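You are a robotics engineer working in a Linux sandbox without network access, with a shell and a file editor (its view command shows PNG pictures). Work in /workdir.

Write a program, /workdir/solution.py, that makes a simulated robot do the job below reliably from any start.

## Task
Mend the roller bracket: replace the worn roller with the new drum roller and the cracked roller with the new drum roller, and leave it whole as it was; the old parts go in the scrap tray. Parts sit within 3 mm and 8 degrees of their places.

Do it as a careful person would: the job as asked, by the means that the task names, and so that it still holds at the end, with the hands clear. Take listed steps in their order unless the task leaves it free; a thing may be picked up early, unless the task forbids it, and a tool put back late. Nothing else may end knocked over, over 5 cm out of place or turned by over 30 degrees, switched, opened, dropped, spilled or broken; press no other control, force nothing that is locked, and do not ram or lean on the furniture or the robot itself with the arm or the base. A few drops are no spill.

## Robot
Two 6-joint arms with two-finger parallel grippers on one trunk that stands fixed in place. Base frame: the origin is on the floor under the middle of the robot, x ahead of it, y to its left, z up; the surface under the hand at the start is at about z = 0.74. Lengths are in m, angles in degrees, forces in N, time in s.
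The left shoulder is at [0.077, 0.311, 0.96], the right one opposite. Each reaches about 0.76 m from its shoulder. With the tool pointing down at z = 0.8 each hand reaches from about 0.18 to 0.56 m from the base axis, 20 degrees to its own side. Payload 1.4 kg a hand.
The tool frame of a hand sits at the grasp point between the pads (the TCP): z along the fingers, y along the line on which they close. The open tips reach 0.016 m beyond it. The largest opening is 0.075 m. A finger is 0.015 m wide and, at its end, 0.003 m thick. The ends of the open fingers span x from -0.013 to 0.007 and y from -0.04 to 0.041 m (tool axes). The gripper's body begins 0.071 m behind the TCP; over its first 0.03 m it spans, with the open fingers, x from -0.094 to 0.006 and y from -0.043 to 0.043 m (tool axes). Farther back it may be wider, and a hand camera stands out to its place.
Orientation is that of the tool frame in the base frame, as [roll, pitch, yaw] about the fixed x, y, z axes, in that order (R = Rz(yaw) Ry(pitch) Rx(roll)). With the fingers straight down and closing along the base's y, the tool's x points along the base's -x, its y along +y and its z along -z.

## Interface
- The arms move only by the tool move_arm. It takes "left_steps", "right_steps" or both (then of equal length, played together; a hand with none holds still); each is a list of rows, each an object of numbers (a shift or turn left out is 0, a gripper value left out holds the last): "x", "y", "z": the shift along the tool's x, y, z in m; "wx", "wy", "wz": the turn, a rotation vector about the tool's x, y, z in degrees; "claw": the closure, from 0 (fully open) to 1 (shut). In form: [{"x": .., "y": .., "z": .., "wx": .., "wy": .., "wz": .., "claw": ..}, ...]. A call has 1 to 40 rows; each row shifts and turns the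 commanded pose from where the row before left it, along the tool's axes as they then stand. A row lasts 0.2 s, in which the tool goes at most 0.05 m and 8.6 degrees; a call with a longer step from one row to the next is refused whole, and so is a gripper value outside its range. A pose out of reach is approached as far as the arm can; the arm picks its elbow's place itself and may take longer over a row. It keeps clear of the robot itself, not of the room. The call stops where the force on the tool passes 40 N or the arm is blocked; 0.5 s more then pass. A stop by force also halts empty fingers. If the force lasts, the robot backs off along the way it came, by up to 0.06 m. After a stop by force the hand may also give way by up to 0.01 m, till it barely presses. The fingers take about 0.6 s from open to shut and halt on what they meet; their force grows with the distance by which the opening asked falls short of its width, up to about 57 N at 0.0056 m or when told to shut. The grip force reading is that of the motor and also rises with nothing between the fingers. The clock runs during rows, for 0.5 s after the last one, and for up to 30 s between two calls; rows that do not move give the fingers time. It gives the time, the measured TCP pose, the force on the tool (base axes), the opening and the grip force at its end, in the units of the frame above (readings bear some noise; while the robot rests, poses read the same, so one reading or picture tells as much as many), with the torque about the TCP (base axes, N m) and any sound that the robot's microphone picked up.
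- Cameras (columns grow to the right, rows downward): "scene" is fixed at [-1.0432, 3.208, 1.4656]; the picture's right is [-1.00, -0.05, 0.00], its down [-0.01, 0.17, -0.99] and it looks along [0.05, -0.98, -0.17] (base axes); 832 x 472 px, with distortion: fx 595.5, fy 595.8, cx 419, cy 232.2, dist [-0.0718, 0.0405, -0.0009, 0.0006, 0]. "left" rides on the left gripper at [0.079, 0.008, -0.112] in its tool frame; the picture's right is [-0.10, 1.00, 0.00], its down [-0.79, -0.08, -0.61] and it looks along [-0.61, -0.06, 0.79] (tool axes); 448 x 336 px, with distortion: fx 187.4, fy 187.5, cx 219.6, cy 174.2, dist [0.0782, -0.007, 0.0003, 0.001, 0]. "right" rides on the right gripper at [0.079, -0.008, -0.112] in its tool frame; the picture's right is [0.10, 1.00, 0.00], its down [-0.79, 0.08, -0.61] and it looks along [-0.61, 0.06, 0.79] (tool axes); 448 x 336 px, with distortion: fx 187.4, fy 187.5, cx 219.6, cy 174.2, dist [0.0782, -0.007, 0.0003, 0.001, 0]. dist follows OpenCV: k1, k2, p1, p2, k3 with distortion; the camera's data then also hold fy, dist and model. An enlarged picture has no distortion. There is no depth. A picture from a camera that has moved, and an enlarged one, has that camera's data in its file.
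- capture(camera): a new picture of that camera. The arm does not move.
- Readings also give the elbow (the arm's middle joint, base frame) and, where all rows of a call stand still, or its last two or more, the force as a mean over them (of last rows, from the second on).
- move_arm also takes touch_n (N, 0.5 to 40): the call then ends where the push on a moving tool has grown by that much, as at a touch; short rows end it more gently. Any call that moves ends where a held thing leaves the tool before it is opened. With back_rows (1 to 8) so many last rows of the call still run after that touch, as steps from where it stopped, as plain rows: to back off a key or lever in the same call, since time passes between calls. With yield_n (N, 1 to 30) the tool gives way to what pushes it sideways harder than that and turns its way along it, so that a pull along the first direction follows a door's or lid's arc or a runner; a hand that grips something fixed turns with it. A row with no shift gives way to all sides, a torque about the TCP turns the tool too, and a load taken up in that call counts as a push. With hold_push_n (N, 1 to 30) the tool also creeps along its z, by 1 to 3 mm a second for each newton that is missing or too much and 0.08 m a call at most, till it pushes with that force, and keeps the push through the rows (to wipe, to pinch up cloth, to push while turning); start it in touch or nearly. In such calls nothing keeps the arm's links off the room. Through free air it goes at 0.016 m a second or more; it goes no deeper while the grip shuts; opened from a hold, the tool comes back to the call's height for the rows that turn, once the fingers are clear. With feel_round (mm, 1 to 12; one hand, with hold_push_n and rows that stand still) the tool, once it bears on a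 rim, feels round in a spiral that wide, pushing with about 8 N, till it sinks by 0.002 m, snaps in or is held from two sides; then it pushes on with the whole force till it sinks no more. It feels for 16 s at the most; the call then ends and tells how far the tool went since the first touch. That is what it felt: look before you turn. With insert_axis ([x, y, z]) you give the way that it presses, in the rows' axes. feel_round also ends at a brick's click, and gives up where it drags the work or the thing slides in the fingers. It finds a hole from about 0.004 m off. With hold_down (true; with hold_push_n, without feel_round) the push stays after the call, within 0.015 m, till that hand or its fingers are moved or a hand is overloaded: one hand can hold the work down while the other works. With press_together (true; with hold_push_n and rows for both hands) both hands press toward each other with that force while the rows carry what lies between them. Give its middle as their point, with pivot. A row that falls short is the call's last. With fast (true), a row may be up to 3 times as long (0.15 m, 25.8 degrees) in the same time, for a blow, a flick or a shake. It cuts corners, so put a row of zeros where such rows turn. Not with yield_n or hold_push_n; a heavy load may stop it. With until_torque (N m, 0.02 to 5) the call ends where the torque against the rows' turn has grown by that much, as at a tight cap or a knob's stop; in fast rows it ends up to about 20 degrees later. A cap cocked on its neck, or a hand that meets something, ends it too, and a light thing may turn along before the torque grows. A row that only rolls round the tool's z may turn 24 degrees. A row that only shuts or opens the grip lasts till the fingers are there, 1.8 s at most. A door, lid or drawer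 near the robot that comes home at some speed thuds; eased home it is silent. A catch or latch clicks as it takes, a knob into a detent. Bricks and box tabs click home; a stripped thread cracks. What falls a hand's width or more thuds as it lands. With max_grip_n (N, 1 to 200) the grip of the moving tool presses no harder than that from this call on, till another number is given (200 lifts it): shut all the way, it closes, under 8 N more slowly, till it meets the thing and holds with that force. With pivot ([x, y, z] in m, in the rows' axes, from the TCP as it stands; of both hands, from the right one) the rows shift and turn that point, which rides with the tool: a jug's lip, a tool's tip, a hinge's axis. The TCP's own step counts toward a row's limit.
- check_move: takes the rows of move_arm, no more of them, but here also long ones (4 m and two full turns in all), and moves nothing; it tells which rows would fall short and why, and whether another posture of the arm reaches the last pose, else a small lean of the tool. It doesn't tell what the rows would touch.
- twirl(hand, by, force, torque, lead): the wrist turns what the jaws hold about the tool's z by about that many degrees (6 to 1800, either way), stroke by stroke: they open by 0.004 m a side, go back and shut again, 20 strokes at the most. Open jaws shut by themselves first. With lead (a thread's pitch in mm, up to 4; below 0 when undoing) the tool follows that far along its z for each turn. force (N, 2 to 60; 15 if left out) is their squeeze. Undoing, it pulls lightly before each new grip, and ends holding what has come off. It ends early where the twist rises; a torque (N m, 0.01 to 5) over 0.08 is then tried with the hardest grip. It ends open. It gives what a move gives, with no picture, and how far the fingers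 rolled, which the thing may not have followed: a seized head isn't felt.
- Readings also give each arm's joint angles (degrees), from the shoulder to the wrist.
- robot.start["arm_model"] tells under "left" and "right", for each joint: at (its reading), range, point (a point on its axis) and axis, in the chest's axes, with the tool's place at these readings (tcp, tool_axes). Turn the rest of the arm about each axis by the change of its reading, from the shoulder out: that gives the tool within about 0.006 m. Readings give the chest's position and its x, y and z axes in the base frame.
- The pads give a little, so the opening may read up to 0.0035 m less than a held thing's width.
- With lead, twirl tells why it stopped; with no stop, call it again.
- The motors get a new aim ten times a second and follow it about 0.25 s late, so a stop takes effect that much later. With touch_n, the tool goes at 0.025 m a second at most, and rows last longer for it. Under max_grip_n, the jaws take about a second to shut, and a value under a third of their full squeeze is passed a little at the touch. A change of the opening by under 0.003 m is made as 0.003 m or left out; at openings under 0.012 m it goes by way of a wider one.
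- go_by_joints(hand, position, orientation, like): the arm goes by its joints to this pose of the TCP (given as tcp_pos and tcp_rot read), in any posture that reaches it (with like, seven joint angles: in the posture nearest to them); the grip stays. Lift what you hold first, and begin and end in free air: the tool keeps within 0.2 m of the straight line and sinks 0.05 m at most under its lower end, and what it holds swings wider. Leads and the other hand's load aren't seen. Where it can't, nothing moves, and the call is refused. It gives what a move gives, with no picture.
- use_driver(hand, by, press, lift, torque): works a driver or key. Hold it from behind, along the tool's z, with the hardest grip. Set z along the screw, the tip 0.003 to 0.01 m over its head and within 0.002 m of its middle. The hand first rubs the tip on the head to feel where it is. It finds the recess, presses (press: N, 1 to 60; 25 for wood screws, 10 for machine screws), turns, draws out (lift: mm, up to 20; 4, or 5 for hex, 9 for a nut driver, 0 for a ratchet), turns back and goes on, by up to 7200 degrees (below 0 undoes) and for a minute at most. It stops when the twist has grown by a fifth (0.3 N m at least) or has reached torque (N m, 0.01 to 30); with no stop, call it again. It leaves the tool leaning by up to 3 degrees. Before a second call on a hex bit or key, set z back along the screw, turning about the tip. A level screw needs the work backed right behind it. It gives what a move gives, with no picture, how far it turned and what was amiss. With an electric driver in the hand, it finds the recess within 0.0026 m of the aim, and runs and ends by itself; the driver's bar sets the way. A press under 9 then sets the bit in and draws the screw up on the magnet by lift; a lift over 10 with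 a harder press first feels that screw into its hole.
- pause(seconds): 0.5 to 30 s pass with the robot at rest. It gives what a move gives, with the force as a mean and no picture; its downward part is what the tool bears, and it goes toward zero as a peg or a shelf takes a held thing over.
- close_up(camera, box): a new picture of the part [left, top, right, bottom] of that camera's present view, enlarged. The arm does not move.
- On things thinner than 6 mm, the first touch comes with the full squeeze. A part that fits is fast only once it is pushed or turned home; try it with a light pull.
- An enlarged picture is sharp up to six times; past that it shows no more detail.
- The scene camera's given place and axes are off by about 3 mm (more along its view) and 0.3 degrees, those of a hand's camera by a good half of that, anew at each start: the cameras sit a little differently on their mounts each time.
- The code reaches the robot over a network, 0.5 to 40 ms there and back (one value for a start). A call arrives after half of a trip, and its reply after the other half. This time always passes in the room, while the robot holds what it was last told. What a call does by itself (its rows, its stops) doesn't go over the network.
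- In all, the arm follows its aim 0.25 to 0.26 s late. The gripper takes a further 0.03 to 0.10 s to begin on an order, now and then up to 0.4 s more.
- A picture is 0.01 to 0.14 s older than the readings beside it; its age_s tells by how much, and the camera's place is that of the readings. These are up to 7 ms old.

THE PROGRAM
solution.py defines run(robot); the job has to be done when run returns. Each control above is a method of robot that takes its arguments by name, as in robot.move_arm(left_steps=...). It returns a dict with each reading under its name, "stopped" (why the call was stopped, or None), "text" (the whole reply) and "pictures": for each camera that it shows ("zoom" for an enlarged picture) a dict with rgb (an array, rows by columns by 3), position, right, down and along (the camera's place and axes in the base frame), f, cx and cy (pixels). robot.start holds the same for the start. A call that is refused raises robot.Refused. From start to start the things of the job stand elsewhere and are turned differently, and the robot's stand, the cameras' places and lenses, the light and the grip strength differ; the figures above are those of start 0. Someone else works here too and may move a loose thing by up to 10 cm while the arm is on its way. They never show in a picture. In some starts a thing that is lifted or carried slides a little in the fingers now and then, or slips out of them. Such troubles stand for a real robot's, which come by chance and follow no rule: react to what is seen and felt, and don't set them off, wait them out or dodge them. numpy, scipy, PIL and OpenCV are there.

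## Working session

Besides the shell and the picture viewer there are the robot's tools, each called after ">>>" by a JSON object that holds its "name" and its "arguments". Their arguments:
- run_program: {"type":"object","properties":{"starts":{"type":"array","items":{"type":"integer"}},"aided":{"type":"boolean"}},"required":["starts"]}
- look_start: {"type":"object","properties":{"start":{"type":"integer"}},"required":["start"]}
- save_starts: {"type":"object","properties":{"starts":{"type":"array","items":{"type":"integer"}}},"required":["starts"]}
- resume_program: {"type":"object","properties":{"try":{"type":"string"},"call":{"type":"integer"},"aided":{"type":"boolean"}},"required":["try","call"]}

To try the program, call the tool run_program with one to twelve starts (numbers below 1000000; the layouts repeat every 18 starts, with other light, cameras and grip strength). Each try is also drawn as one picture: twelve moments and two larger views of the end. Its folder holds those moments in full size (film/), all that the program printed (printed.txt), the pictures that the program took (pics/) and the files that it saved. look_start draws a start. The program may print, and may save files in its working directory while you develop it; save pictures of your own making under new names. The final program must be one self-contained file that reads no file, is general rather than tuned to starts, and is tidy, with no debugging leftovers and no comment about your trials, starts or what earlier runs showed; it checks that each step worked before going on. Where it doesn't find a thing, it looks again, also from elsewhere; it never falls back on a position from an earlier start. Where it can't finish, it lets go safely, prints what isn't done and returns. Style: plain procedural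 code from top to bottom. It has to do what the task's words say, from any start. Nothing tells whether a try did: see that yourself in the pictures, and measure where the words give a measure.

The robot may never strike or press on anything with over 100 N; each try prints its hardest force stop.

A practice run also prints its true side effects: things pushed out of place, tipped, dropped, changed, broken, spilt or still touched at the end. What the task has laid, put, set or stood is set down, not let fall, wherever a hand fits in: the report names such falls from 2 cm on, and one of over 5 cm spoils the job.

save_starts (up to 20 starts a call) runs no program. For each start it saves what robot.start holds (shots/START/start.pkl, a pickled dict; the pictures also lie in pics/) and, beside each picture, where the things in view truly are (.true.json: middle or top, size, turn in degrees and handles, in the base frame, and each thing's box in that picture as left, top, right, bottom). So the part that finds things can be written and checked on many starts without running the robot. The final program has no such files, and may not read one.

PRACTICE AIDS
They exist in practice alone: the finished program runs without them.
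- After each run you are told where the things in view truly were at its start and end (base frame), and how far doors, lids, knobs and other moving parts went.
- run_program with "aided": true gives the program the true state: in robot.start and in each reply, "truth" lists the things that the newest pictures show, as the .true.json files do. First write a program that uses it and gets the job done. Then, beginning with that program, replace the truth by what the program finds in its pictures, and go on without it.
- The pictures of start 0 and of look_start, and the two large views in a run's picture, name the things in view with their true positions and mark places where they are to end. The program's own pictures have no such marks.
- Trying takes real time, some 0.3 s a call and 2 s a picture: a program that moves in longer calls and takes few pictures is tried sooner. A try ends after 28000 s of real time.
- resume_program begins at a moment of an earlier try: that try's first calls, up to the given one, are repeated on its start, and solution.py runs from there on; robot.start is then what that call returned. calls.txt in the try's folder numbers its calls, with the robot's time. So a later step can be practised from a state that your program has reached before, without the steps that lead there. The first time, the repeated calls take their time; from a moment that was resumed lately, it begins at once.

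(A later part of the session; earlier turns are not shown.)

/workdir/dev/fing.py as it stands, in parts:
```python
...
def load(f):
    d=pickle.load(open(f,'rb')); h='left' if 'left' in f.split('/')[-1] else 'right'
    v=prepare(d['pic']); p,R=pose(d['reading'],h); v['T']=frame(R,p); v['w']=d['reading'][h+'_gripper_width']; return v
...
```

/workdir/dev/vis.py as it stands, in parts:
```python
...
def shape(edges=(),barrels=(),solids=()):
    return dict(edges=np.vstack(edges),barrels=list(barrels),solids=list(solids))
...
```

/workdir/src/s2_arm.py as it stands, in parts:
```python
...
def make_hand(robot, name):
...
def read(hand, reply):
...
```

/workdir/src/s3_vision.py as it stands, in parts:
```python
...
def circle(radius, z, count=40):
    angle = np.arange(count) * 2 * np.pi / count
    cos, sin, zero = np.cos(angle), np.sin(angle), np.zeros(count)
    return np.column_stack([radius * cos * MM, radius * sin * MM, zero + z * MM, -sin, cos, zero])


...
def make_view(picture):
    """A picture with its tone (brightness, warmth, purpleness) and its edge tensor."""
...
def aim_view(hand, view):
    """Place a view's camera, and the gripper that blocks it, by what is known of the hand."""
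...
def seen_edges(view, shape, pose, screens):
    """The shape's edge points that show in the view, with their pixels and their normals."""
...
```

>>> {"name": "run_program", "arguments": {"starts": [18,19,20,22,23,24,26,27,28,33,34,35], "aided": true}}

```text
start 18: the program ran to its end; ended at 24 s after 22 calls; force stops 0; side effects: none; picture: runs/011_start18/film.png
truly, at the start (base frame, m): roller bracket middle [0.467, 0.048, 0.777], turned -107.0 degrees; drum roller middle [0.448, 0.305, 0.761], turned -90.0 degrees; idler pulley middle [0.453, 0.052, 0.778], turned -107.0 degrees; brass spacer middle [0.453, 0.052, 0.798], turned -107.0 degrees; drum roller middle [0.542, 0.305, 0.761], turned -90.0 degrees; brass spacer middle [0.445, -0.076, 0.798], turned -107.0 degrees; roller clip middle [0.521, 0.162, 0.807], turned -107.0 degrees; roller clip middle [0.456, 0.051, 0.807], turned -107.0 degrees; roller clip middle [0.448, -0.077, 0.807], turned -107.0 degrees; worn roller middle [0.518, 0.163, 0.778], turned -107.0 degrees; cracked roller middle [0.445, -0.076, 0.778], turned -107.0 degrees; scrap top [0.5, -0.235, 0.744], turned -89.0 degrees; spares tray middle [0.495, 0.305, 0.746], turned -90.0 degrees; scrap tray middle [0.5, -0.235, 0.755], turned -89.0 degrees
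truly, at the end (base frame, m): roller bracket middle [0.467, 0.048, 0.777], turned -107.0 degrees; drum roller middle [0.448, 0.305, 0.761], turned -90.0 degrees; idler pulley middle [0.453, 0.052, 0.778], turned -107.0 degrees; brass spacer middle [0.453, 0.052, 0.798], turned -107.0 degrees; drum roller middle [0.542, 0.305, 0.761], turned -90.0 degrees; brass spacer middle [0.445, -0.076, 0.798], turned -107.0 degrees; roller clip middle [0.521, 0.162, 0.807], turned -107.0 degrees; roller clip middle [0.456, 0.051, 0.807], turned -107.0 degrees; roller clip middle [0.448, -0.077, 0.807], turned -107.0 degrees; worn roller middle [0.518, 0.163, 0.778], turned -107.0 degrees; cracked roller middle [0.445, -0.076, 0.778], turned -107.0 degrees; scrap top [0.5, -0.235, 0.744], turned -89.0 degrees; teal towel middle [0.493, -0.513, 0.76], its own corners [[0.414, -0.53, 0.743], [0.518, -0.437, 0.744], [0.629, -0.537, 0.743], [0.43, -0.612, 0.745]], 31% lying open; spares tray middle [0.495, 0.305, 0.746], turned -90.0 degrees; scrap tray middle [0.5, -0.235, 0.755], turned -89.0 degrees

start 19: the program ran to its end; ended at 23 s after 22 calls; force stops 0; side effects: none; picture: runs/011_start19/film.png
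truly, at the start (base frame, m): roller bracket middle [0.479, 0.143, 0.777], turned -114.0 degrees; drum roller middle [0.548, 0.405, 0.761], turned -90.0 degrees; brass spacer middle [0.543, 0.251, 0.798], turned -114.0 degrees; idler pulley middle [0.464, 0.15, 0.778], turned -114.0 degrees; brass spacer middle [0.464, 0.15, 0.798], turned -114.0 degrees; drum roller middle [0.642, 0.405, 0.761], turned -90.0 degrees; brass spacer middle [0.441, 0.023, 0.798], turned -114.0 degrees; roller clip middle [0.546, 0.25, 0.807], turned -114.0 degrees; roller clip middle [0.468, 0.148, 0.807], turned -114.0 degrees; roller clip middle [0.444, 0.022, 0.807], turned -114.0 degrees; worn roller middle [0.543, 0.251, 0.778], turned -114.0 degrees; cracked roller middle [0.441, 0.023, 0.778], turned -114.0 degrees; scrap top [0.616, -0.175, 0.744], turned -95.0 degrees; spares tray middle [0.595, 0.405, 0.746], turned -90.0 degrees; teal towel middle [0.593, -0.413, 0.76], its own corners [[0.514, -0.43, 0.743], [0.618, -0.337, 0.744], [0.729, -0.437, 0.743], [0.53, -0.512, 0.745]], 31% lying open; toiletry tray middle [0.505, 0.335, 0.583], turned -90.0 degrees
truly, at the end (base frame, m): roller bracket middle [0.479, 0.143, 0.777], turned -114.0 degrees; drum roller middle [0.548, 0.405, 0.761], turned -90.0 degrees; brass spacer middle [0.543, 0.251, 0.798], turned -114.0 degrees; idler pulley middle [0.464, 0.15, 0.778], turned -114.0 degrees; brass spacer middle [0.464, 0.15, 0.798], turned -114.0 degrees; drum roller middle [0.642, 0.405, 0.761], turned -90.0 degrees; brass spacer middle [0.441, 0.023, 0.798], turned -114.0 degrees; roller clip middle [0.546, 0.25, 0.807], turned -114.0 degrees; roller clip middle [0.468, 0.148, 0.807], turned -114.0 degrees; roller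 clip middle [0.444, 0.022, 0.807], turned -114.0 degrees; worn roller middle [0.543, 0.251, 0.778], turned -114.0 degrees; cracked roller middle [0.441, 0.023, 0.778], turned -114.0 degrees; scrap top [0.616, -0.175, 0.744], turned -95.0 degrees; teal towel middle [0.593, -0.413, 0.76], its own corners [[0.514, -0.43, 0.743], [0.618, -0.337, 0.744], [0.729, -0.437, 0.743], [0.53, -0.512, 0.745]], 31% lying open; spares tray middle [0.595, 0.405, 0.746], turned -90.0 degrees

start 20: the program ran to its end; ended at 23 s after 22 calls; force stops 0; side effects: none; picture: runs/011_start20/film.png
truly, at the start (base frame, m): roller bracket middle [0.477, 0.026, 0.777], turned -81.0 degrees; drum roller middle [0.555, 0.31, 0.761], turned -88.0 degrees; brass spacer middle [0.471, 0.151, 0.798], turned -81.0 degrees; idler pulley middle [0.462, 0.023, 0.778], turned -81.0 degrees; brass spacer middle [0.462, 0.023, 0.798], turned -81.0 degrees; drum roller middle [0.649, 0.314, 0.761], turned -88.0 degrees; brass spacer middle [0.511, -0.095, 0.798], turned -81.0 degrees; roller clip middle [0.474, 0.152, 0.807], turned -81.0 degrees; roller clip middle [0.465, 0.024, 0.807], turned -81.0 degrees; roller clip middle [0.515, -0.095, 0.807], turned -81.0 degrees; worn roller middle [0.471, 0.151, 0.778], turned -81.0 degrees; cracked roller middle [0.511, -0.095, 0.778], turned -81.0 degrees; scrap top [0.595, -0.26, 0.744], turned -87.0 degrees; teal towel middle [0.593, -0.513, 0.76], its own corners [[0.514, -0.53, 0.743], [0.619, -0.437, 0.744], [0.729, -0.536, 0.743], [0.53, -0.612, 0.745]], 31% lying open
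truly, at the end (base frame, m): roller bracket middle [0.477, 0.026, 0.777], turned -81.0 degrees; drum roller middle [0.555, 0.31, 0.761], turned -88.0 degrees; brass spacer middle [0.471, 0.151, 0.798], turned -81.0 degrees; idler pulley middle [0.462, 0.023, 0.778], turned -81.0 degrees; brass spacer middle [0.462, 0.023, 0.798], turned -81.0 degrees; drum roller middle [0.649, 0.314, 0.761], turned -88.0 degrees; brass spacer middle [0.511, -0.095, 0.798], turned -81.0 degrees; roller clip middle [0.474, 0.152, 0.807], turned -81.0 degrees; roller clip middle [0.465, 0.024, 0.807], turned -81.0 degrees; roller clip middle [0.515, -0.095, 0.807], turned -81.0 degrees; worn roller middle [0.471, 0.151, 0.778], turned -81.0 degrees; cracked roller middle [0.511, -0.095, 0.778], turned -81.0 degrees; scrap top [0.595, -0.26, 0.744], turned -87.0 degrees; teal towel middle [0.593, -0.513, 0.76], its own corners [[0.514, -0.53, 0.743], [0.619, -0.437, 0.744], [0.729, -0.536, 0.743], [0.53, -0.612, 0.745]], 31% lying open; spares tray middle [0.602, 0.312, 0.746], turned -88.0 degrees

start 22: the program ran to its end; ended at 24 s after 22 calls; force stops 0; side effects: none; picture: runs/011_start22/film.png
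truly, at the start (base frame, m): roller bracket middle [0.474, 0.112, 0.777], turned -39.0 degrees; drum roller middle [0.558, 0.358, 0.761], turned -86.0 degrees; brass spacer middle [0.387, 0.203, 0.798], turned -39.0 degrees; idler pulley middle [0.464, 0.1, 0.778], turned -39.0 degrees; brass spacer middle [0.464, 0.1, 0.798], turned -39.0 degrees; drum roller middle [0.652, 0.364, 0.761], turned -86.0 degrees; brass spacer middle [0.58, 0.044, 0.798], turned -39.0 degrees; roller clip middle [0.389, 0.205, 0.807], turned -39.0 degrees; roller clip middle [0.466, 0.103, 0.807], turned -39.0 degrees; roller clip middle [0.582, 0.046, 0.807], turned -39.0 degrees; worn roller middle [0.387, 0.203, 0.778], turned -39.0 degrees; cracked roller middle [0.58, 0.044, 0.778], turned -39.0 degrees; scrap top [0.592, -0.25, 0.744], turned -94.0 degrees; scrap tray middle [0.592, -0.25, 0.755], turned -94.0 degrees
truly, at the end (base frame, m): roller bracket middle [0.474, 0.112, 0.777], turned -39.0 degrees; drum roller middle [0.558, 0.358, 0.761], turned -86.0 degrees; brass spacer middle [0.387, 0.203, 0.798], turned -39.0 degrees; idler pulley middle [0.464, 0.1, 0.778], turned -39.0 degrees; brass spacer middle [0.464, 0.1, 0.798], turned -39.0 degrees; drum roller middle [0.652, 0.364, 0.761], turned -86.0 degrees; brass spacer middle [0.58, 0.044, 0.798], turned -39.0 degrees; roller clip middle [0.389, 0.205, 0.807], turned -39.0 degrees; roller clip middle [0.466, 0.103, 0.807], turned -39.0 degrees; roller clip middle [0.582, 0.046, 0.807], turned -39.0 degrees; worn roller middle [0.387, 0.203, 0.778], turned -39.0 degrees; cracked roller middle [0.58, 0.044, 0.778], turned -39.0 degrees; scrap top [0.592, -0.25, 0.744], turned -94.0 degrees; teal towel middle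 [0.593, -0.463, 0.76], its own corners [[0.514, -0.48, 0.743], [0.618, -0.387, 0.744], [0.729, -0.487, 0.743], [0.53, -0.562, 0.745]], 31% lying open; spares tray middle [0.605, 0.361, 0.746], turned -86.0 degrees; scrap tray middle [0.592, -0.25, 0.755], turned -94.0 degrees

start 23: the program ran to its end; ended at 24 s after 22 calls; force stops 0; side effects: none; picture: runs/011_start23/film.png
truly, at the start (base frame, m): roller bracket middle [0.393, 0.041, 0.777], turned -124.0 degrees; drum roller middle [0.453, 0.307, 0.761], turned -92.0 degrees; brass spacer middle [0.476, 0.136, 0.798], turned -124.0 degrees; idler pulley middle [0.381, 0.049, 0.778], turned -124.0 degrees; brass spacer middle [0.381, 0.049, 0.798], turned -124.0 degrees; drum roller middle [0.547, 0.304, 0.761], turned -92.0 degrees; brass spacer middle [0.335, -0.071, 0.798], turned -124.0 degrees; roller clip middle [0.479, 0.134, 0.807], turned -124.0 degrees; roller clip middle [0.383, 0.048, 0.807], turned -124.0 degrees; roller clip middle [0.338, -0.073, 0.807], turned -124.0 degrees; worn roller middle [0.476, 0.136, 0.778], turned -124.0 degrees; cracked roller middle [0.335, -0.071, 0.778], turned -124.0 degrees; scrap top [0.525, -0.286, 0.744], turned -86.0 degrees; blue thread cone middle [0.295, -0.171, 0.627], turned -90.0 degrees; spares tray middle [0.5, 0.305, 0.746], turned -92.0 degrees; scrap tray middle [0.525, -0.286, 0.755], turned -86.0 degrees
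truly, at the end (base frame, m): roller bracket middle [0.393, 0.041, 0.777], turned -124.0 degrees; drum roller middle [0.453, 0.307, 0.761], turned -92.0 degrees; brass spacer middle [0.476, 0.136, 0.798], turned -124.0 degrees; idler pulley middle [0.381, 0.049, 0.778], turned -124.0 degrees; brass spacer middle [0.381, 0.049, 0.798], turned -124.0 degrees; drum roller middle [0.547, 0.304, 0.761], turned -92.0 degrees; brass spacer middle [0.335, -0.071, 0.798], turned -124.0 degrees; roller clip middle [0.479, 0.134, 0.807], turned -124.0 degrees; roller clip middle [0.383, 0.048, 0.807], turned -124.0 degrees; roller clip middle [0.338, -0.073, 0.807], turned -124.0 degrees; worn roller middle [0.476, 0.136, 0.778], turned -124.0 degrees; cracked roller middle [0.335, -0.071, 0.778], turned -124.0 degrees; scrap top [0.525, -0.286, 0.744], turned -86.0 degrees; teal towel middle [0.493, -0.513, 0.76], its own corners [[0.414, -0.53, 0.743], [0.519, -0.437, 0.744], [0.629, -0.536, 0.743], [0.43, -0.612, 0.745]], 31% lying open; spares tray middle [0.5, 0.305, 0.746], turned -92.0 degrees; scrap tray middle [0.525, -0.286, 0.755], turned -86.0 degrees

start 24: the program ran to its end; ended at 24 s after 22 calls; force stops 0; side effects: none; picture: runs/011_start24/film.png
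truly, at the start (base frame, m): roller bracket middle [0.469, 0.038, 0.777], turned -94.0 degrees; drum roller middle [0.452, 0.312, 0.761], turned -93.0 degrees; brass spacer middle [0.492, 0.162, 0.798], turned -94.0 degrees; idler pulley middle [0.453, 0.039, 0.778], turned -94.0 degrees; brass spacer middle [0.453, 0.039, 0.798], turned -94.0 degrees; drum roller middle [0.546, 0.307, 0.761], turned -93.0 degrees; brass spacer middle [0.474, -0.088, 0.798], turned -94.0 degrees; roller clip middle [0.495, 0.162, 0.807], turned -94.0 degrees; roller clip middle [0.456, 0.039, 0.807], turned -94.0 degrees; roller clip middle [0.478, -0.088, 0.807], turned -94.0 degrees; worn roller middle [0.492, 0.162, 0.778], turned -94.0 degrees; cracked roller middle [0.474, -0.088, 0.778], turned -94.0 degrees; scrap tray middle [0.491, -0.241, 0.755], turned -82.0 degrees; blue thread cone middle [0.295, -0.171, 0.627], turned -90.0 degrees; spares tray middle [0.499, 0.31, 0.746], turned -93.0 degrees; cone holder middle [0.295, -0.259, 0.594], turned -90.0 degrees
truly, at the end (base frame, m): roller bracket middle [0.469, 0.038, 0.777], turned -94.0 degrees; drum roller middle [0.452, 0.312, 0.761], turned -93.0 degrees; brass spacer middle [0.492, 0.162, 0.798], turned -94.0 degrees; idler pulley middle [0.453, 0.039, 0.778], turned -94.0 degrees; brass spacer middle [0.453, 0.039, 0.798], turned -94.0 degrees; drum roller middle [0.546, 0.307, 0.761], turned -93.0 degrees; brass spacer middle [0.474, -0.088, 0.798], turned -94.0 degrees; roller clip middle [0.495, 0.162, 0.807], turned -94.0 degrees; roller clip middle [0.456, 0.039, 0.807], turned -94.0 degrees; roller clip middle [0.478, -0.088, 0.807], turned -94.0 degrees; worn roller middle [0.492, 0.162, 0.778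], turned -94.0 degrees; cracked roller middle [0.474, -0.088, 0.778], turned -94.0 degrees; scrap top [0.491, -0.241, 0.744], turned -82.0 degrees; teal towel middle [0.493, -0.513, 0.76], its own corners [[0.414, -0.53, 0.743], [0.519, -0.437, 0.744], [0.629, -0.536, 0.743], [0.43, -0.612, 0.745]], 31% lying open; spares tray middle [0.499, 0.31, 0.746], turned -93.0 degrees; scrap tray middle [0.491, -0.241, 0.755], turned -82.0 degrees

start 26: the program ran to its end; ended at 24 s after 22 calls; force stops 0; side effects: none; picture: runs/011_start26/film.png
truly, at the start (base frame, m): roller bracket middle [0.419, -0.04, 0.777], turned -92.0 degrees; drum roller middle [0.445, 0.241, 0.761], turned -85.0 degrees; brass spacer middle [0.438, 0.085, 0.798], turned -92.0 degrees; idler pulley middle [0.404, -0.039, 0.778], turned -92.0 degrees; brass spacer middle [0.404, -0.039, 0.798], turned -92.0 degrees; drum roller middle [0.539, 0.249, 0.761], turned -85.0 degrees; brass spacer middle [0.429, -0.165, 0.798], turned -92.0 degrees; roller clip middle [0.442, 0.085, 0.807], turned -92.0 degrees; roller clip middle [0.407, -0.039, 0.807], turned -92.0 degrees; roller clip middle [0.432, -0.165, 0.807], turned -92.0 degrees; worn roller middle [0.438, 0.085, 0.778], turned -92.0 degrees; cracked roller middle [0.429, -0.165, 0.778], turned -92.0 degrees; scrap top [0.495, -0.3, 0.744], turned -90.0 degrees; scrap tray middle [0.495, -0.3, 0.755], turned -90.0 degrees; spares tray middle [0.492, 0.245, 0.746], turned -85.0 degrees; roller bracket leaflet middle [0.725, -0.058, 0.873], turned -93.0 degrees
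truly, at the end (base frame, m): roller bracket middle [0.419, -0.04, 0.777], turned -92.0 degrees; drum roller middle [0.445, 0.241, 0.761], turned -85.0 degrees; brass spacer middle [0.438, 0.085, 0.798], turned -92.0 degrees; idler pulley middle [0.404, -0.039, 0.778], turned -92.0 degrees; brass spacer middle [0.404, -0.039, 0.798], turned -92.0 degrees; drum roller middle [0.539, 0.249, 0.761], turned -85.0 degrees; brass spacer middle [0.429, -0.165, 0.798], turned -92.0 degrees; roller clip middle [0.442, 0.085, 0.807], turned -92.0 degrees; roller clip middle [0.407, -0.039, 0.807], turned -92.0 degrees; roller clip middle [0.432, -0.165, 0.807], turned -92.0 degrees; worn roller middle [0.438, 0.085, 0.778], turned -92.0 degrees; cracked roller middle [0.429, -0.165, 0.778], turned -92.0 degrees; scrap top [0.495, -0.3, 0.744], turned -90.0 degrees; teal towel middle [0.493, -0.563, 0.76], its own corners [[0.414, -0.58, 0.743], [0.518, -0.487, 0.744], [0.629, -0.587, 0.743], [0.43, -0.662, 0.745]], 31% lying open; scrap tray middle [0.495, -0.3, 0.755], turned -90.0 degrees; spares tray middle [0.492, 0.245, 0.746], turned -85.0 degrees

start 27: the program ran to its end; ended at 24 s after 22 calls; force stops 0; side effects: none; picture: runs/011_start27/film.png
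truly, at the start (base frame, m): roller bracket middle [0.415, 0.105, 0.777], turned -85.0 degrees; drum roller middle [0.498, 0.355, 0.761], turned -90.0 degrees; brass spacer middle [0.419, 0.231, 0.798], turned -85.0 degrees; idler pulley middle [0.4, 0.104, 0.778], turned -85.0 degrees; brass spacer middle [0.4, 0.104, 0.798], turned -85.0 degrees; drum roller middle [0.592, 0.355, 0.761], turned -90.0 degrees; brass spacer middle [0.44, -0.018, 0.798], turned -85.0 degrees; roller clip middle [0.422, 0.231, 0.807], turned -85.0 degrees; roller clip middle [0.403, 0.104, 0.807], turned -85.0 degrees; roller clip middle [0.444, -0.018, 0.807], turned -85.0 degrees; worn roller middle [0.419, 0.231, 0.778], turned -85.0 degrees; cracked roller middle [0.44, -0.018, 0.778], turned -85.0 degrees; scrap top [0.545, -0.188, 0.744], turned -79.0 degrees; teal towel middle [0.543, -0.463, 0.76], its own corners [[0.464, -0.48, 0.743], [0.568, -0.387, 0.744], [0.679, -0.487, 0.743], [0.48, -0.562, 0.745]], 31% lying open; spares tray middle [0.545, 0.355, 0.746], turned -90.0 degrees; soap dish middle [0.337, 0.251, 0.59], turned -90.0 degrees
truly, at the end (base frame, m): roller bracket middle [0.415, 0.105, 0.777], turned -85.0 degrees; drum roller middle [0.498, 0.355, 0.761], turned -90.0 degrees; brass spacer middle [0.419, 0.231, 0.798], turned -85.0 degrees; idler pulley middle [0.4, 0.104, 0.778], turned -85.0 degrees; brass spacer middle [0.4, 0.104, 0.798], turned -85.0 degrees; drum roller middle [0.592, 0.355, 0.761], turned -90.0 degrees; brass spacer middle [0.44, -0.018, 0.798], turned -85.0 degrees; roller clip middle [0.422, 0.231, 0.807], turned -85.0 degrees; roller clip middle [0.403, 0.104, 0.807], turned -85.0 degrees; roller clip middle [0.444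, -0.018, 0.807], turned -85.0 degrees; worn roller middle [0.419, 0.231, 0.778], turned -85.0 degrees; cracked roller middle [0.44, -0.018, 0.778], turned -85.0 degrees; scrap top [0.545, -0.188, 0.744], turned -79.0 degrees; teal towel middle [0.543, -0.463, 0.76], its own corners [[0.464, -0.48, 0.743], [0.568, -0.387, 0.744], [0.679, -0.487, 0.743], [0.48, -0.562, 0.745]], 31% lying open; spares tray middle [0.545, 0.355, 0.746], turned -90.0 degrees; folded green t-shirt middle [0.438, 0.533, 0.593], turned -91.0 degrees

start 28: the program ran to its end; ended at 24 s after 22 calls; force stops 0; side effects: none; picture: runs/011_start28/film.png
truly, at the start (base frame, m): roller bracket middle [0.462, 0.199, 0.777], turned -100.0 degrees; drum roller middle [0.448, 0.455, 0.761], turned -90.0 degrees; brass spacer middle [0.498, 0.32, 0.798], turned -100.0 degrees; idler pulley middle [0.447, 0.202, 0.778], turned -100.0 degrees; brass spacer middle [0.447, 0.202, 0.798], turned -100.0 degrees; drum roller middle [0.542, 0.455, 0.761], turned -90.0 degrees; brass spacer middle [0.455, 0.073, 0.798], turned -100.0 degrees; roller clip middle [0.502, 0.319, 0.807], turned -100.0 degrees; roller clip middle [0.45, 0.201, 0.807], turned -100.0 degrees; roller clip middle [0.458, 0.073, 0.807], turned -100.0 degrees; worn roller middle [0.498, 0.319, 0.778], turned -100.0 degrees; cracked roller middle [0.455, 0.073, 0.778], turned -100.0 degrees; scrap top [0.497, -0.129, 0.744], turned -98.0 degrees; teal towel middle [0.493, -0.363, 0.76], its own corners [[0.414, -0.38, 0.743], [0.518, -0.287, 0.744], [0.629, -0.387, 0.743], [0.43, -0.462, 0.745]], 31% lying open; spares tray middle [0.495, 0.455, 0.746], turned -90.0 degrees; scrap tray middle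 [0.497, -0.129, 0.755], turned -98.0 degrees
truly, at the end (base frame, m): roller bracket middle [0.462, 0.199, 0.777], turned -100.0 degrees; drum roller middle [0.448, 0.455, 0.761], turned -90.0 degrees; brass spacer middle [0.498, 0.32, 0.798], turned -100.0 degrees; idler pulley middle [0.447, 0.202, 0.778], turned -100.0 degrees; brass spacer middle [0.447, 0.202, 0.798], turned -100.0 degrees; drum roller middle [0.542, 0.455, 0.761], turned -90.0 degrees; brass spacer middle [0.455, 0.073, 0.798], turned -100.0 degrees; roller clip middle [0.502, 0.319, 0.807], turned -100.0 degrees; roller clip middle [0.45, 0.201, 0.807], turned -100.0 degrees; roller clip middle [0.458, 0.073, 0.807], turned -100.0 degrees; worn roller middle [0.498, 0.319, 0.778], turned -100.0 degrees; cracked roller middle [0.455, 0.073, 0.778], turned -100.0 degrees; scrap top [0.497, -0.129, 0.744], turned -98.0 degrees; teal towel middle [0.493, -0.363, 0.76], its own corners [[0.414, -0.38, 0.743], [0.518, -0.287, 0.744], [0.629, -0.387, 0.743], [0.43, -0.462, 0.745]], 31% lying open; spares tray middle [0.495, 0.455, 0.746], turned -90.0 degrees; toiletry tray middle [0.405, 0.385, 0.583], turned -90.0 degrees

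start 33: the program ran to its end; ended at 24 s after 22 calls; force stops 0; side effects: none; picture: runs/011_start33/film.png
truly, at the start (base frame, m): roller bracket middle [0.413, 0.017, 0.777], turned -85.0 degrees; drum roller middle [0.448, 0.305, 0.761], turned -90.0 degrees; brass spacer middle [0.418, 0.143, 0.798], turned -85.0 degrees; idler pulley middle [0.398, 0.016, 0.778], turned -85.0 degrees; brass spacer middle [0.398, 0.016, 0.798], turned -85.0 degrees; drum roller middle [0.542, 0.305, 0.761], turned -90.0 degrees; brass spacer middle [0.438, -0.106, 0.798], turned -85.0 degrees; roller clip middle [0.421, 0.143, 0.807], turned -85.0 degrees; roller clip middle [0.401, 0.016, 0.807], turned -85.0 degrees; roller clip middle [0.441, -0.106, 0.807], turned -85.0 degrees; worn roller middle [0.418, 0.143, 0.778], turned -85.0 degrees; cracked roller middle [0.438, -0.106, 0.778], turned -85.0 degrees; scrap top [0.495, -0.25, 0.744], turned -90.0 degrees; teal towel middle [0.493, -0.513, 0.76], its own corners [[0.414, -0.53, 0.743], [0.518, -0.437, 0.744], [0.629, -0.537, 0.743], [0.43, -0.612, 0.745]], 31% lying open; spares tray middle [0.495, 0.305, 0.746], turned -90.0 degrees; scrap tray middle [0.495, -0.25, 0.755], turned -90.0 degrees
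truly, at the end (base frame, m): roller bracket middle [0.413, 0.017, 0.777], turned -85.0 degrees; drum roller middle [0.448, 0.305, 0.761], turned -90.0 degrees; brass spacer middle [0.418, 0.143, 0.798], turned -85.0 degrees; idler pulley middle [0.398, 0.016, 0.778], turned -85.0 degrees; brass spacer middle [0.398, 0.016, 0.798], turned -85.0 degrees; drum roller middle [0.542, 0.305, 0.761], turned -90.0 degrees; brass spacer middle [0.438, -0.106, 0.798], turned -85.0 degrees; roller clip middle [0.421, 0.143, 0.807], turned -85.0 degrees; roller clip middle [0.401, 0.016, 0.807], turned -85.0 degrees; roller clip middle [0.441, -0.106, 0.807], turned -85.0 degrees; worn roller middle [0.418, 0.143, 0.778], turned -85.0 degrees; cracked roller middle [0.438, -0.106, 0.778], turned -85.0 degrees; scrap top [0.495, -0.25, 0.744], turned -90.0 degrees; teal towel middle [0.493, -0.513, 0.76], its own corners [[0.414, -0.53, 0.743], [0.518, -0.437, 0.744], [0.629, -0.537, 0.743], [0.43, -0.612, 0.745]], 31% lying open; spares tray middle [0.495, 0.305, 0.746], turned -90.0 degrees; scrap tray middle [0.495, -0.25, 0.755], turned -90.0 degrees

start 34: the program ran to its end; ended at 23 s after 22 calls; force stops 0; side effects: none; picture: runs/011_start34/film.png
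truly, at the start (base frame, m): roller bracket middle [0.425, 0.095, 0.777], turned -68.0 degrees; drum roller middle [0.444, 0.361, 0.761], turned -93.0 degrees; brass spacer middle [0.392, 0.216, 0.798], turned -68.0 degrees; idler pulley middle [0.411, 0.089, 0.778], turned -68.0 degrees; brass spacer middle [0.411, 0.089, 0.798], turned -68.0 degrees; drum roller middle [0.538, 0.356, 0.761], turned -93.0 degrees; brass spacer middle [0.485, -0.016, 0.798], turned -68.0 degrees; roller clip middle [0.396, 0.218, 0.807], turned -68.0 degrees; roller clip middle [0.414, 0.091, 0.807], turned -68.0 degrees; roller clip middle [0.489, -0.014, 0.807], turned -68.0 degrees; worn roller middle [0.392, 0.216, 0.778], turned -68.0 degrees; cracked roller middle [0.485, -0.016, 0.778], turned -68.0 degrees; scrap top [0.495, -0.2, 0.744], turned -90.0 degrees; teal towel middle [0.493, -0.463, 0.76], its own corners [[0.414, -0.48, 0.743], [0.518, -0.387, 0.744], [0.629, -0.487, 0.743], [0.43, -0.562, 0.745]], 31% lying open; spares tray middle [0.491, 0.359, 0.746], turned -93.0 degrees; scrap tray middle [0.495, -0.2, 0.755], turned -90.0 degrees
truly, at the end (base frame, m): roller bracket middle [0.425, 0.095, 0.777], turned -68.0 degrees; drum roller middle [0.444, 0.361, 0.761], turned -93.0 degrees; brass spacer middle [0.392, 0.216, 0.798], turned -68.0 degrees; idler pulley middle [0.411, 0.089, 0.778], turned -68.0 degrees; brass spacer middle [0.411, 0.089, 0.798], turned -68.0 degrees; drum roller middle [0.538, 0.356, 0.761], turned -93.0 degrees; brass spacer middle [0.485, -0.016, 0.798], turned -68.0 degrees; roller clip middle [0.396, 0.218, 0.807], turned -68.0 degrees; roller clip middle [0.414, 0.091, 0.807], turned -68.0 degrees; roller clip middle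 [0.489, -0.014, 0.807], turned -68.0 degrees; worn roller middle [0.392, 0.216, 0.778], turned -68.0 degrees; cracked roller middle [0.485, -0.016, 0.778], turned -68.0 degrees; scrap top [0.495, -0.2, 0.744], turned -90.0 degrees; teal towel middle [0.493, -0.463, 0.76], its own corners [[0.414, -0.48, 0.743], [0.518, -0.387, 0.744], [0.629, -0.487, 0.743], [0.43, -0.562, 0.745]], 31% lying open; spares tray middle [0.491, 0.359, 0.746], turned -93.0 degrees; scrap tray middle [0.495, -0.2, 0.755], turned -90.0 degrees

start 35: the program ran to its end; ended at 23 s after 22 calls; force stops 0; side effects: none; picture: runs/011_start35/film.png
truly, at the start (base frame, m): roller bracket middle [0.447, 0.079, 0.777], turned -116.0 degrees; drum roller middle [0.454, 0.345, 0.761], turned -86.0 degrees; brass spacer middle [0.515, 0.185, 0.798], turned -116.0 degrees; idler pulley middle [0.433, 0.086, 0.778], turned -116.0 degrees; brass spacer middle [0.433, 0.086, 0.798], turned -116.0 degrees; drum roller middle [0.548, 0.352, 0.761], turned -86.0 degrees; brass spacer middle [0.405, -0.04, 0.798], turned -116.0 degrees; roller clip middle [0.518, 0.183, 0.807], turned -116.0 degrees; roller clip middle [0.436, 0.084, 0.807], turned -116.0 degrees; roller clip middle [0.408, -0.041, 0.807], turned -116.0 degrees; worn roller middle [0.515, 0.185, 0.778], turned -116.0 degrees; cracked roller middle [0.405, -0.04, 0.778], turned -116.0 degrees; scrap top [0.493, -0.236, 0.744], turned -87.0 degrees; scrap tray middle [0.493, -0.236, 0.755], turned -87.0 degrees; spares tray middle [0.501, 0.348, 0.746], turned -86.0 degrees
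truly, at the end (base frame, m): roller bracket middle [0.447, 0.079, 0.777], turned -116.0 degrees; drum roller middle [0.454, 0.345, 0.761], turned -86.0 degrees; brass spacer middle [0.515, 0.185, 0.798], turned -116.0 degrees; idler pulley middle [0.433, 0.086, 0.778], turned -116.0 degrees; brass spacer middle [0.433, 0.086, 0.798], turned -116.0 degrees; drum roller middle [0.548, 0.352, 0.761], turned -86.0 degrees; brass spacer middle [0.405, -0.04, 0.798], turned -116.0 degrees; roller clip middle [0.518, 0.183, 0.807], turned -116.0 degrees; roller clip middle [0.436, 0.084, 0.807], turned -116.0 degrees; roller clip middle [0.408, -0.041, 0.807], turned -116.0 degrees; worn roller middle [0.515, 0.185, 0.778], turned -116.0 degrees; cracked roller middle [0.405, -0.04, 0.778], turned -116.0 degrees; scrap top [0.493, -0.236, 0.744], turned -87.0 degrees; teal towel middle [0.493, -0.463, 0.76], its own corners [[0.414, -0.48, 0.743], [0.518, -0.387, 0.744], [0.629, -0.487, 0.743], [0.43, -0.562, 0.745]], 31% lying open; spares tray middle [0.501, 0.348, 0.746], turned -86.0 degrees; scrap tray middle [0.493, -0.236, 0.755], turned -87.0 degrees
```

```bash
cd /workdir; cat > dev/lib.py <<'E'
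import pickle,glob,time,sys
exec(''.join(open(f).read() for f in sorted(glob.glob('/workdir/src/s[1-7]*.py'))))
np.set_printoptions(suppress=True,precision=2,linewidth=200)
LAY=pickle.load(open('/workdir/dev/layouts.pkl','rb'))
def overlay(v,items,sc=2,screens=None):
    im=cv2.resize(v['rgb'],None,fx=sc,fy=sc,interpolation=cv2.INTER_CUBIC)
    im=(255*(im/255.)**0.8).astype(np.uint8)
    for (sh,T),col in zip(items,[(0,255,0),(255,0,255),(255,255,0),(0,255,255)]*3):
        _,uv,n=seen_edges(v,sh,T,v['screens'] if screens is None else screens)
        for u in uv: cv2.circle(im,tuple(np.round(((u+0.5)*sc-0.5)*8).astype(int)),6,col,-1,cv2.LINE_AA,3)
    return im
def sheet(ims,cols,name='/tmp/m1.png',size=None):
    if size: ims=[cv2.resize(i,None,fx=size/i.shape[1],fy=size/i.shape[1],interpolation=cv2.INTER_AREA) for i in ims]
    h=max(i.shape[0] for i in ims);w=max(i.shape[1] for i in ims)
    W=np.zeros((h*((len(ims)+cols-1)//cols),w*cols,3),np.uint8)
    for k,i in enumerate(ims): W[h*(k//cols):h*(k//cols)+i.shape[0],w*(k%cols):w*(k%cols)+i.shape[1]]=i
    cv2.imwrite(name,W[...,::-1])
def load_survey(d):
    S=pickle.load(open(d+'/survey.pkl','rb'))
    class R: start=S['start']
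    H={n:make_hand(R,n) for n in('left','right')}
    V={n:[] for n in H}
    for n,v in S['views']: V[n].append(aim_view(H[n],make_view(v)))
    return H,V,LAY[int(d.split('start')[1])%18]
E
cat > /tmp/t.py <<'E'
exec(open('/workdir/dev/lib.py').read())
ims=[]
for s in(22,23):
    H,V,L=load_survey(f'/workdir/runs/011_start{s}')
    for n in H: ims+=[v['rgb'] for v in V[n]]
sheet(ims,5,size=380)
E
python3 /tmp/t.py
```

```text
(no output)
```

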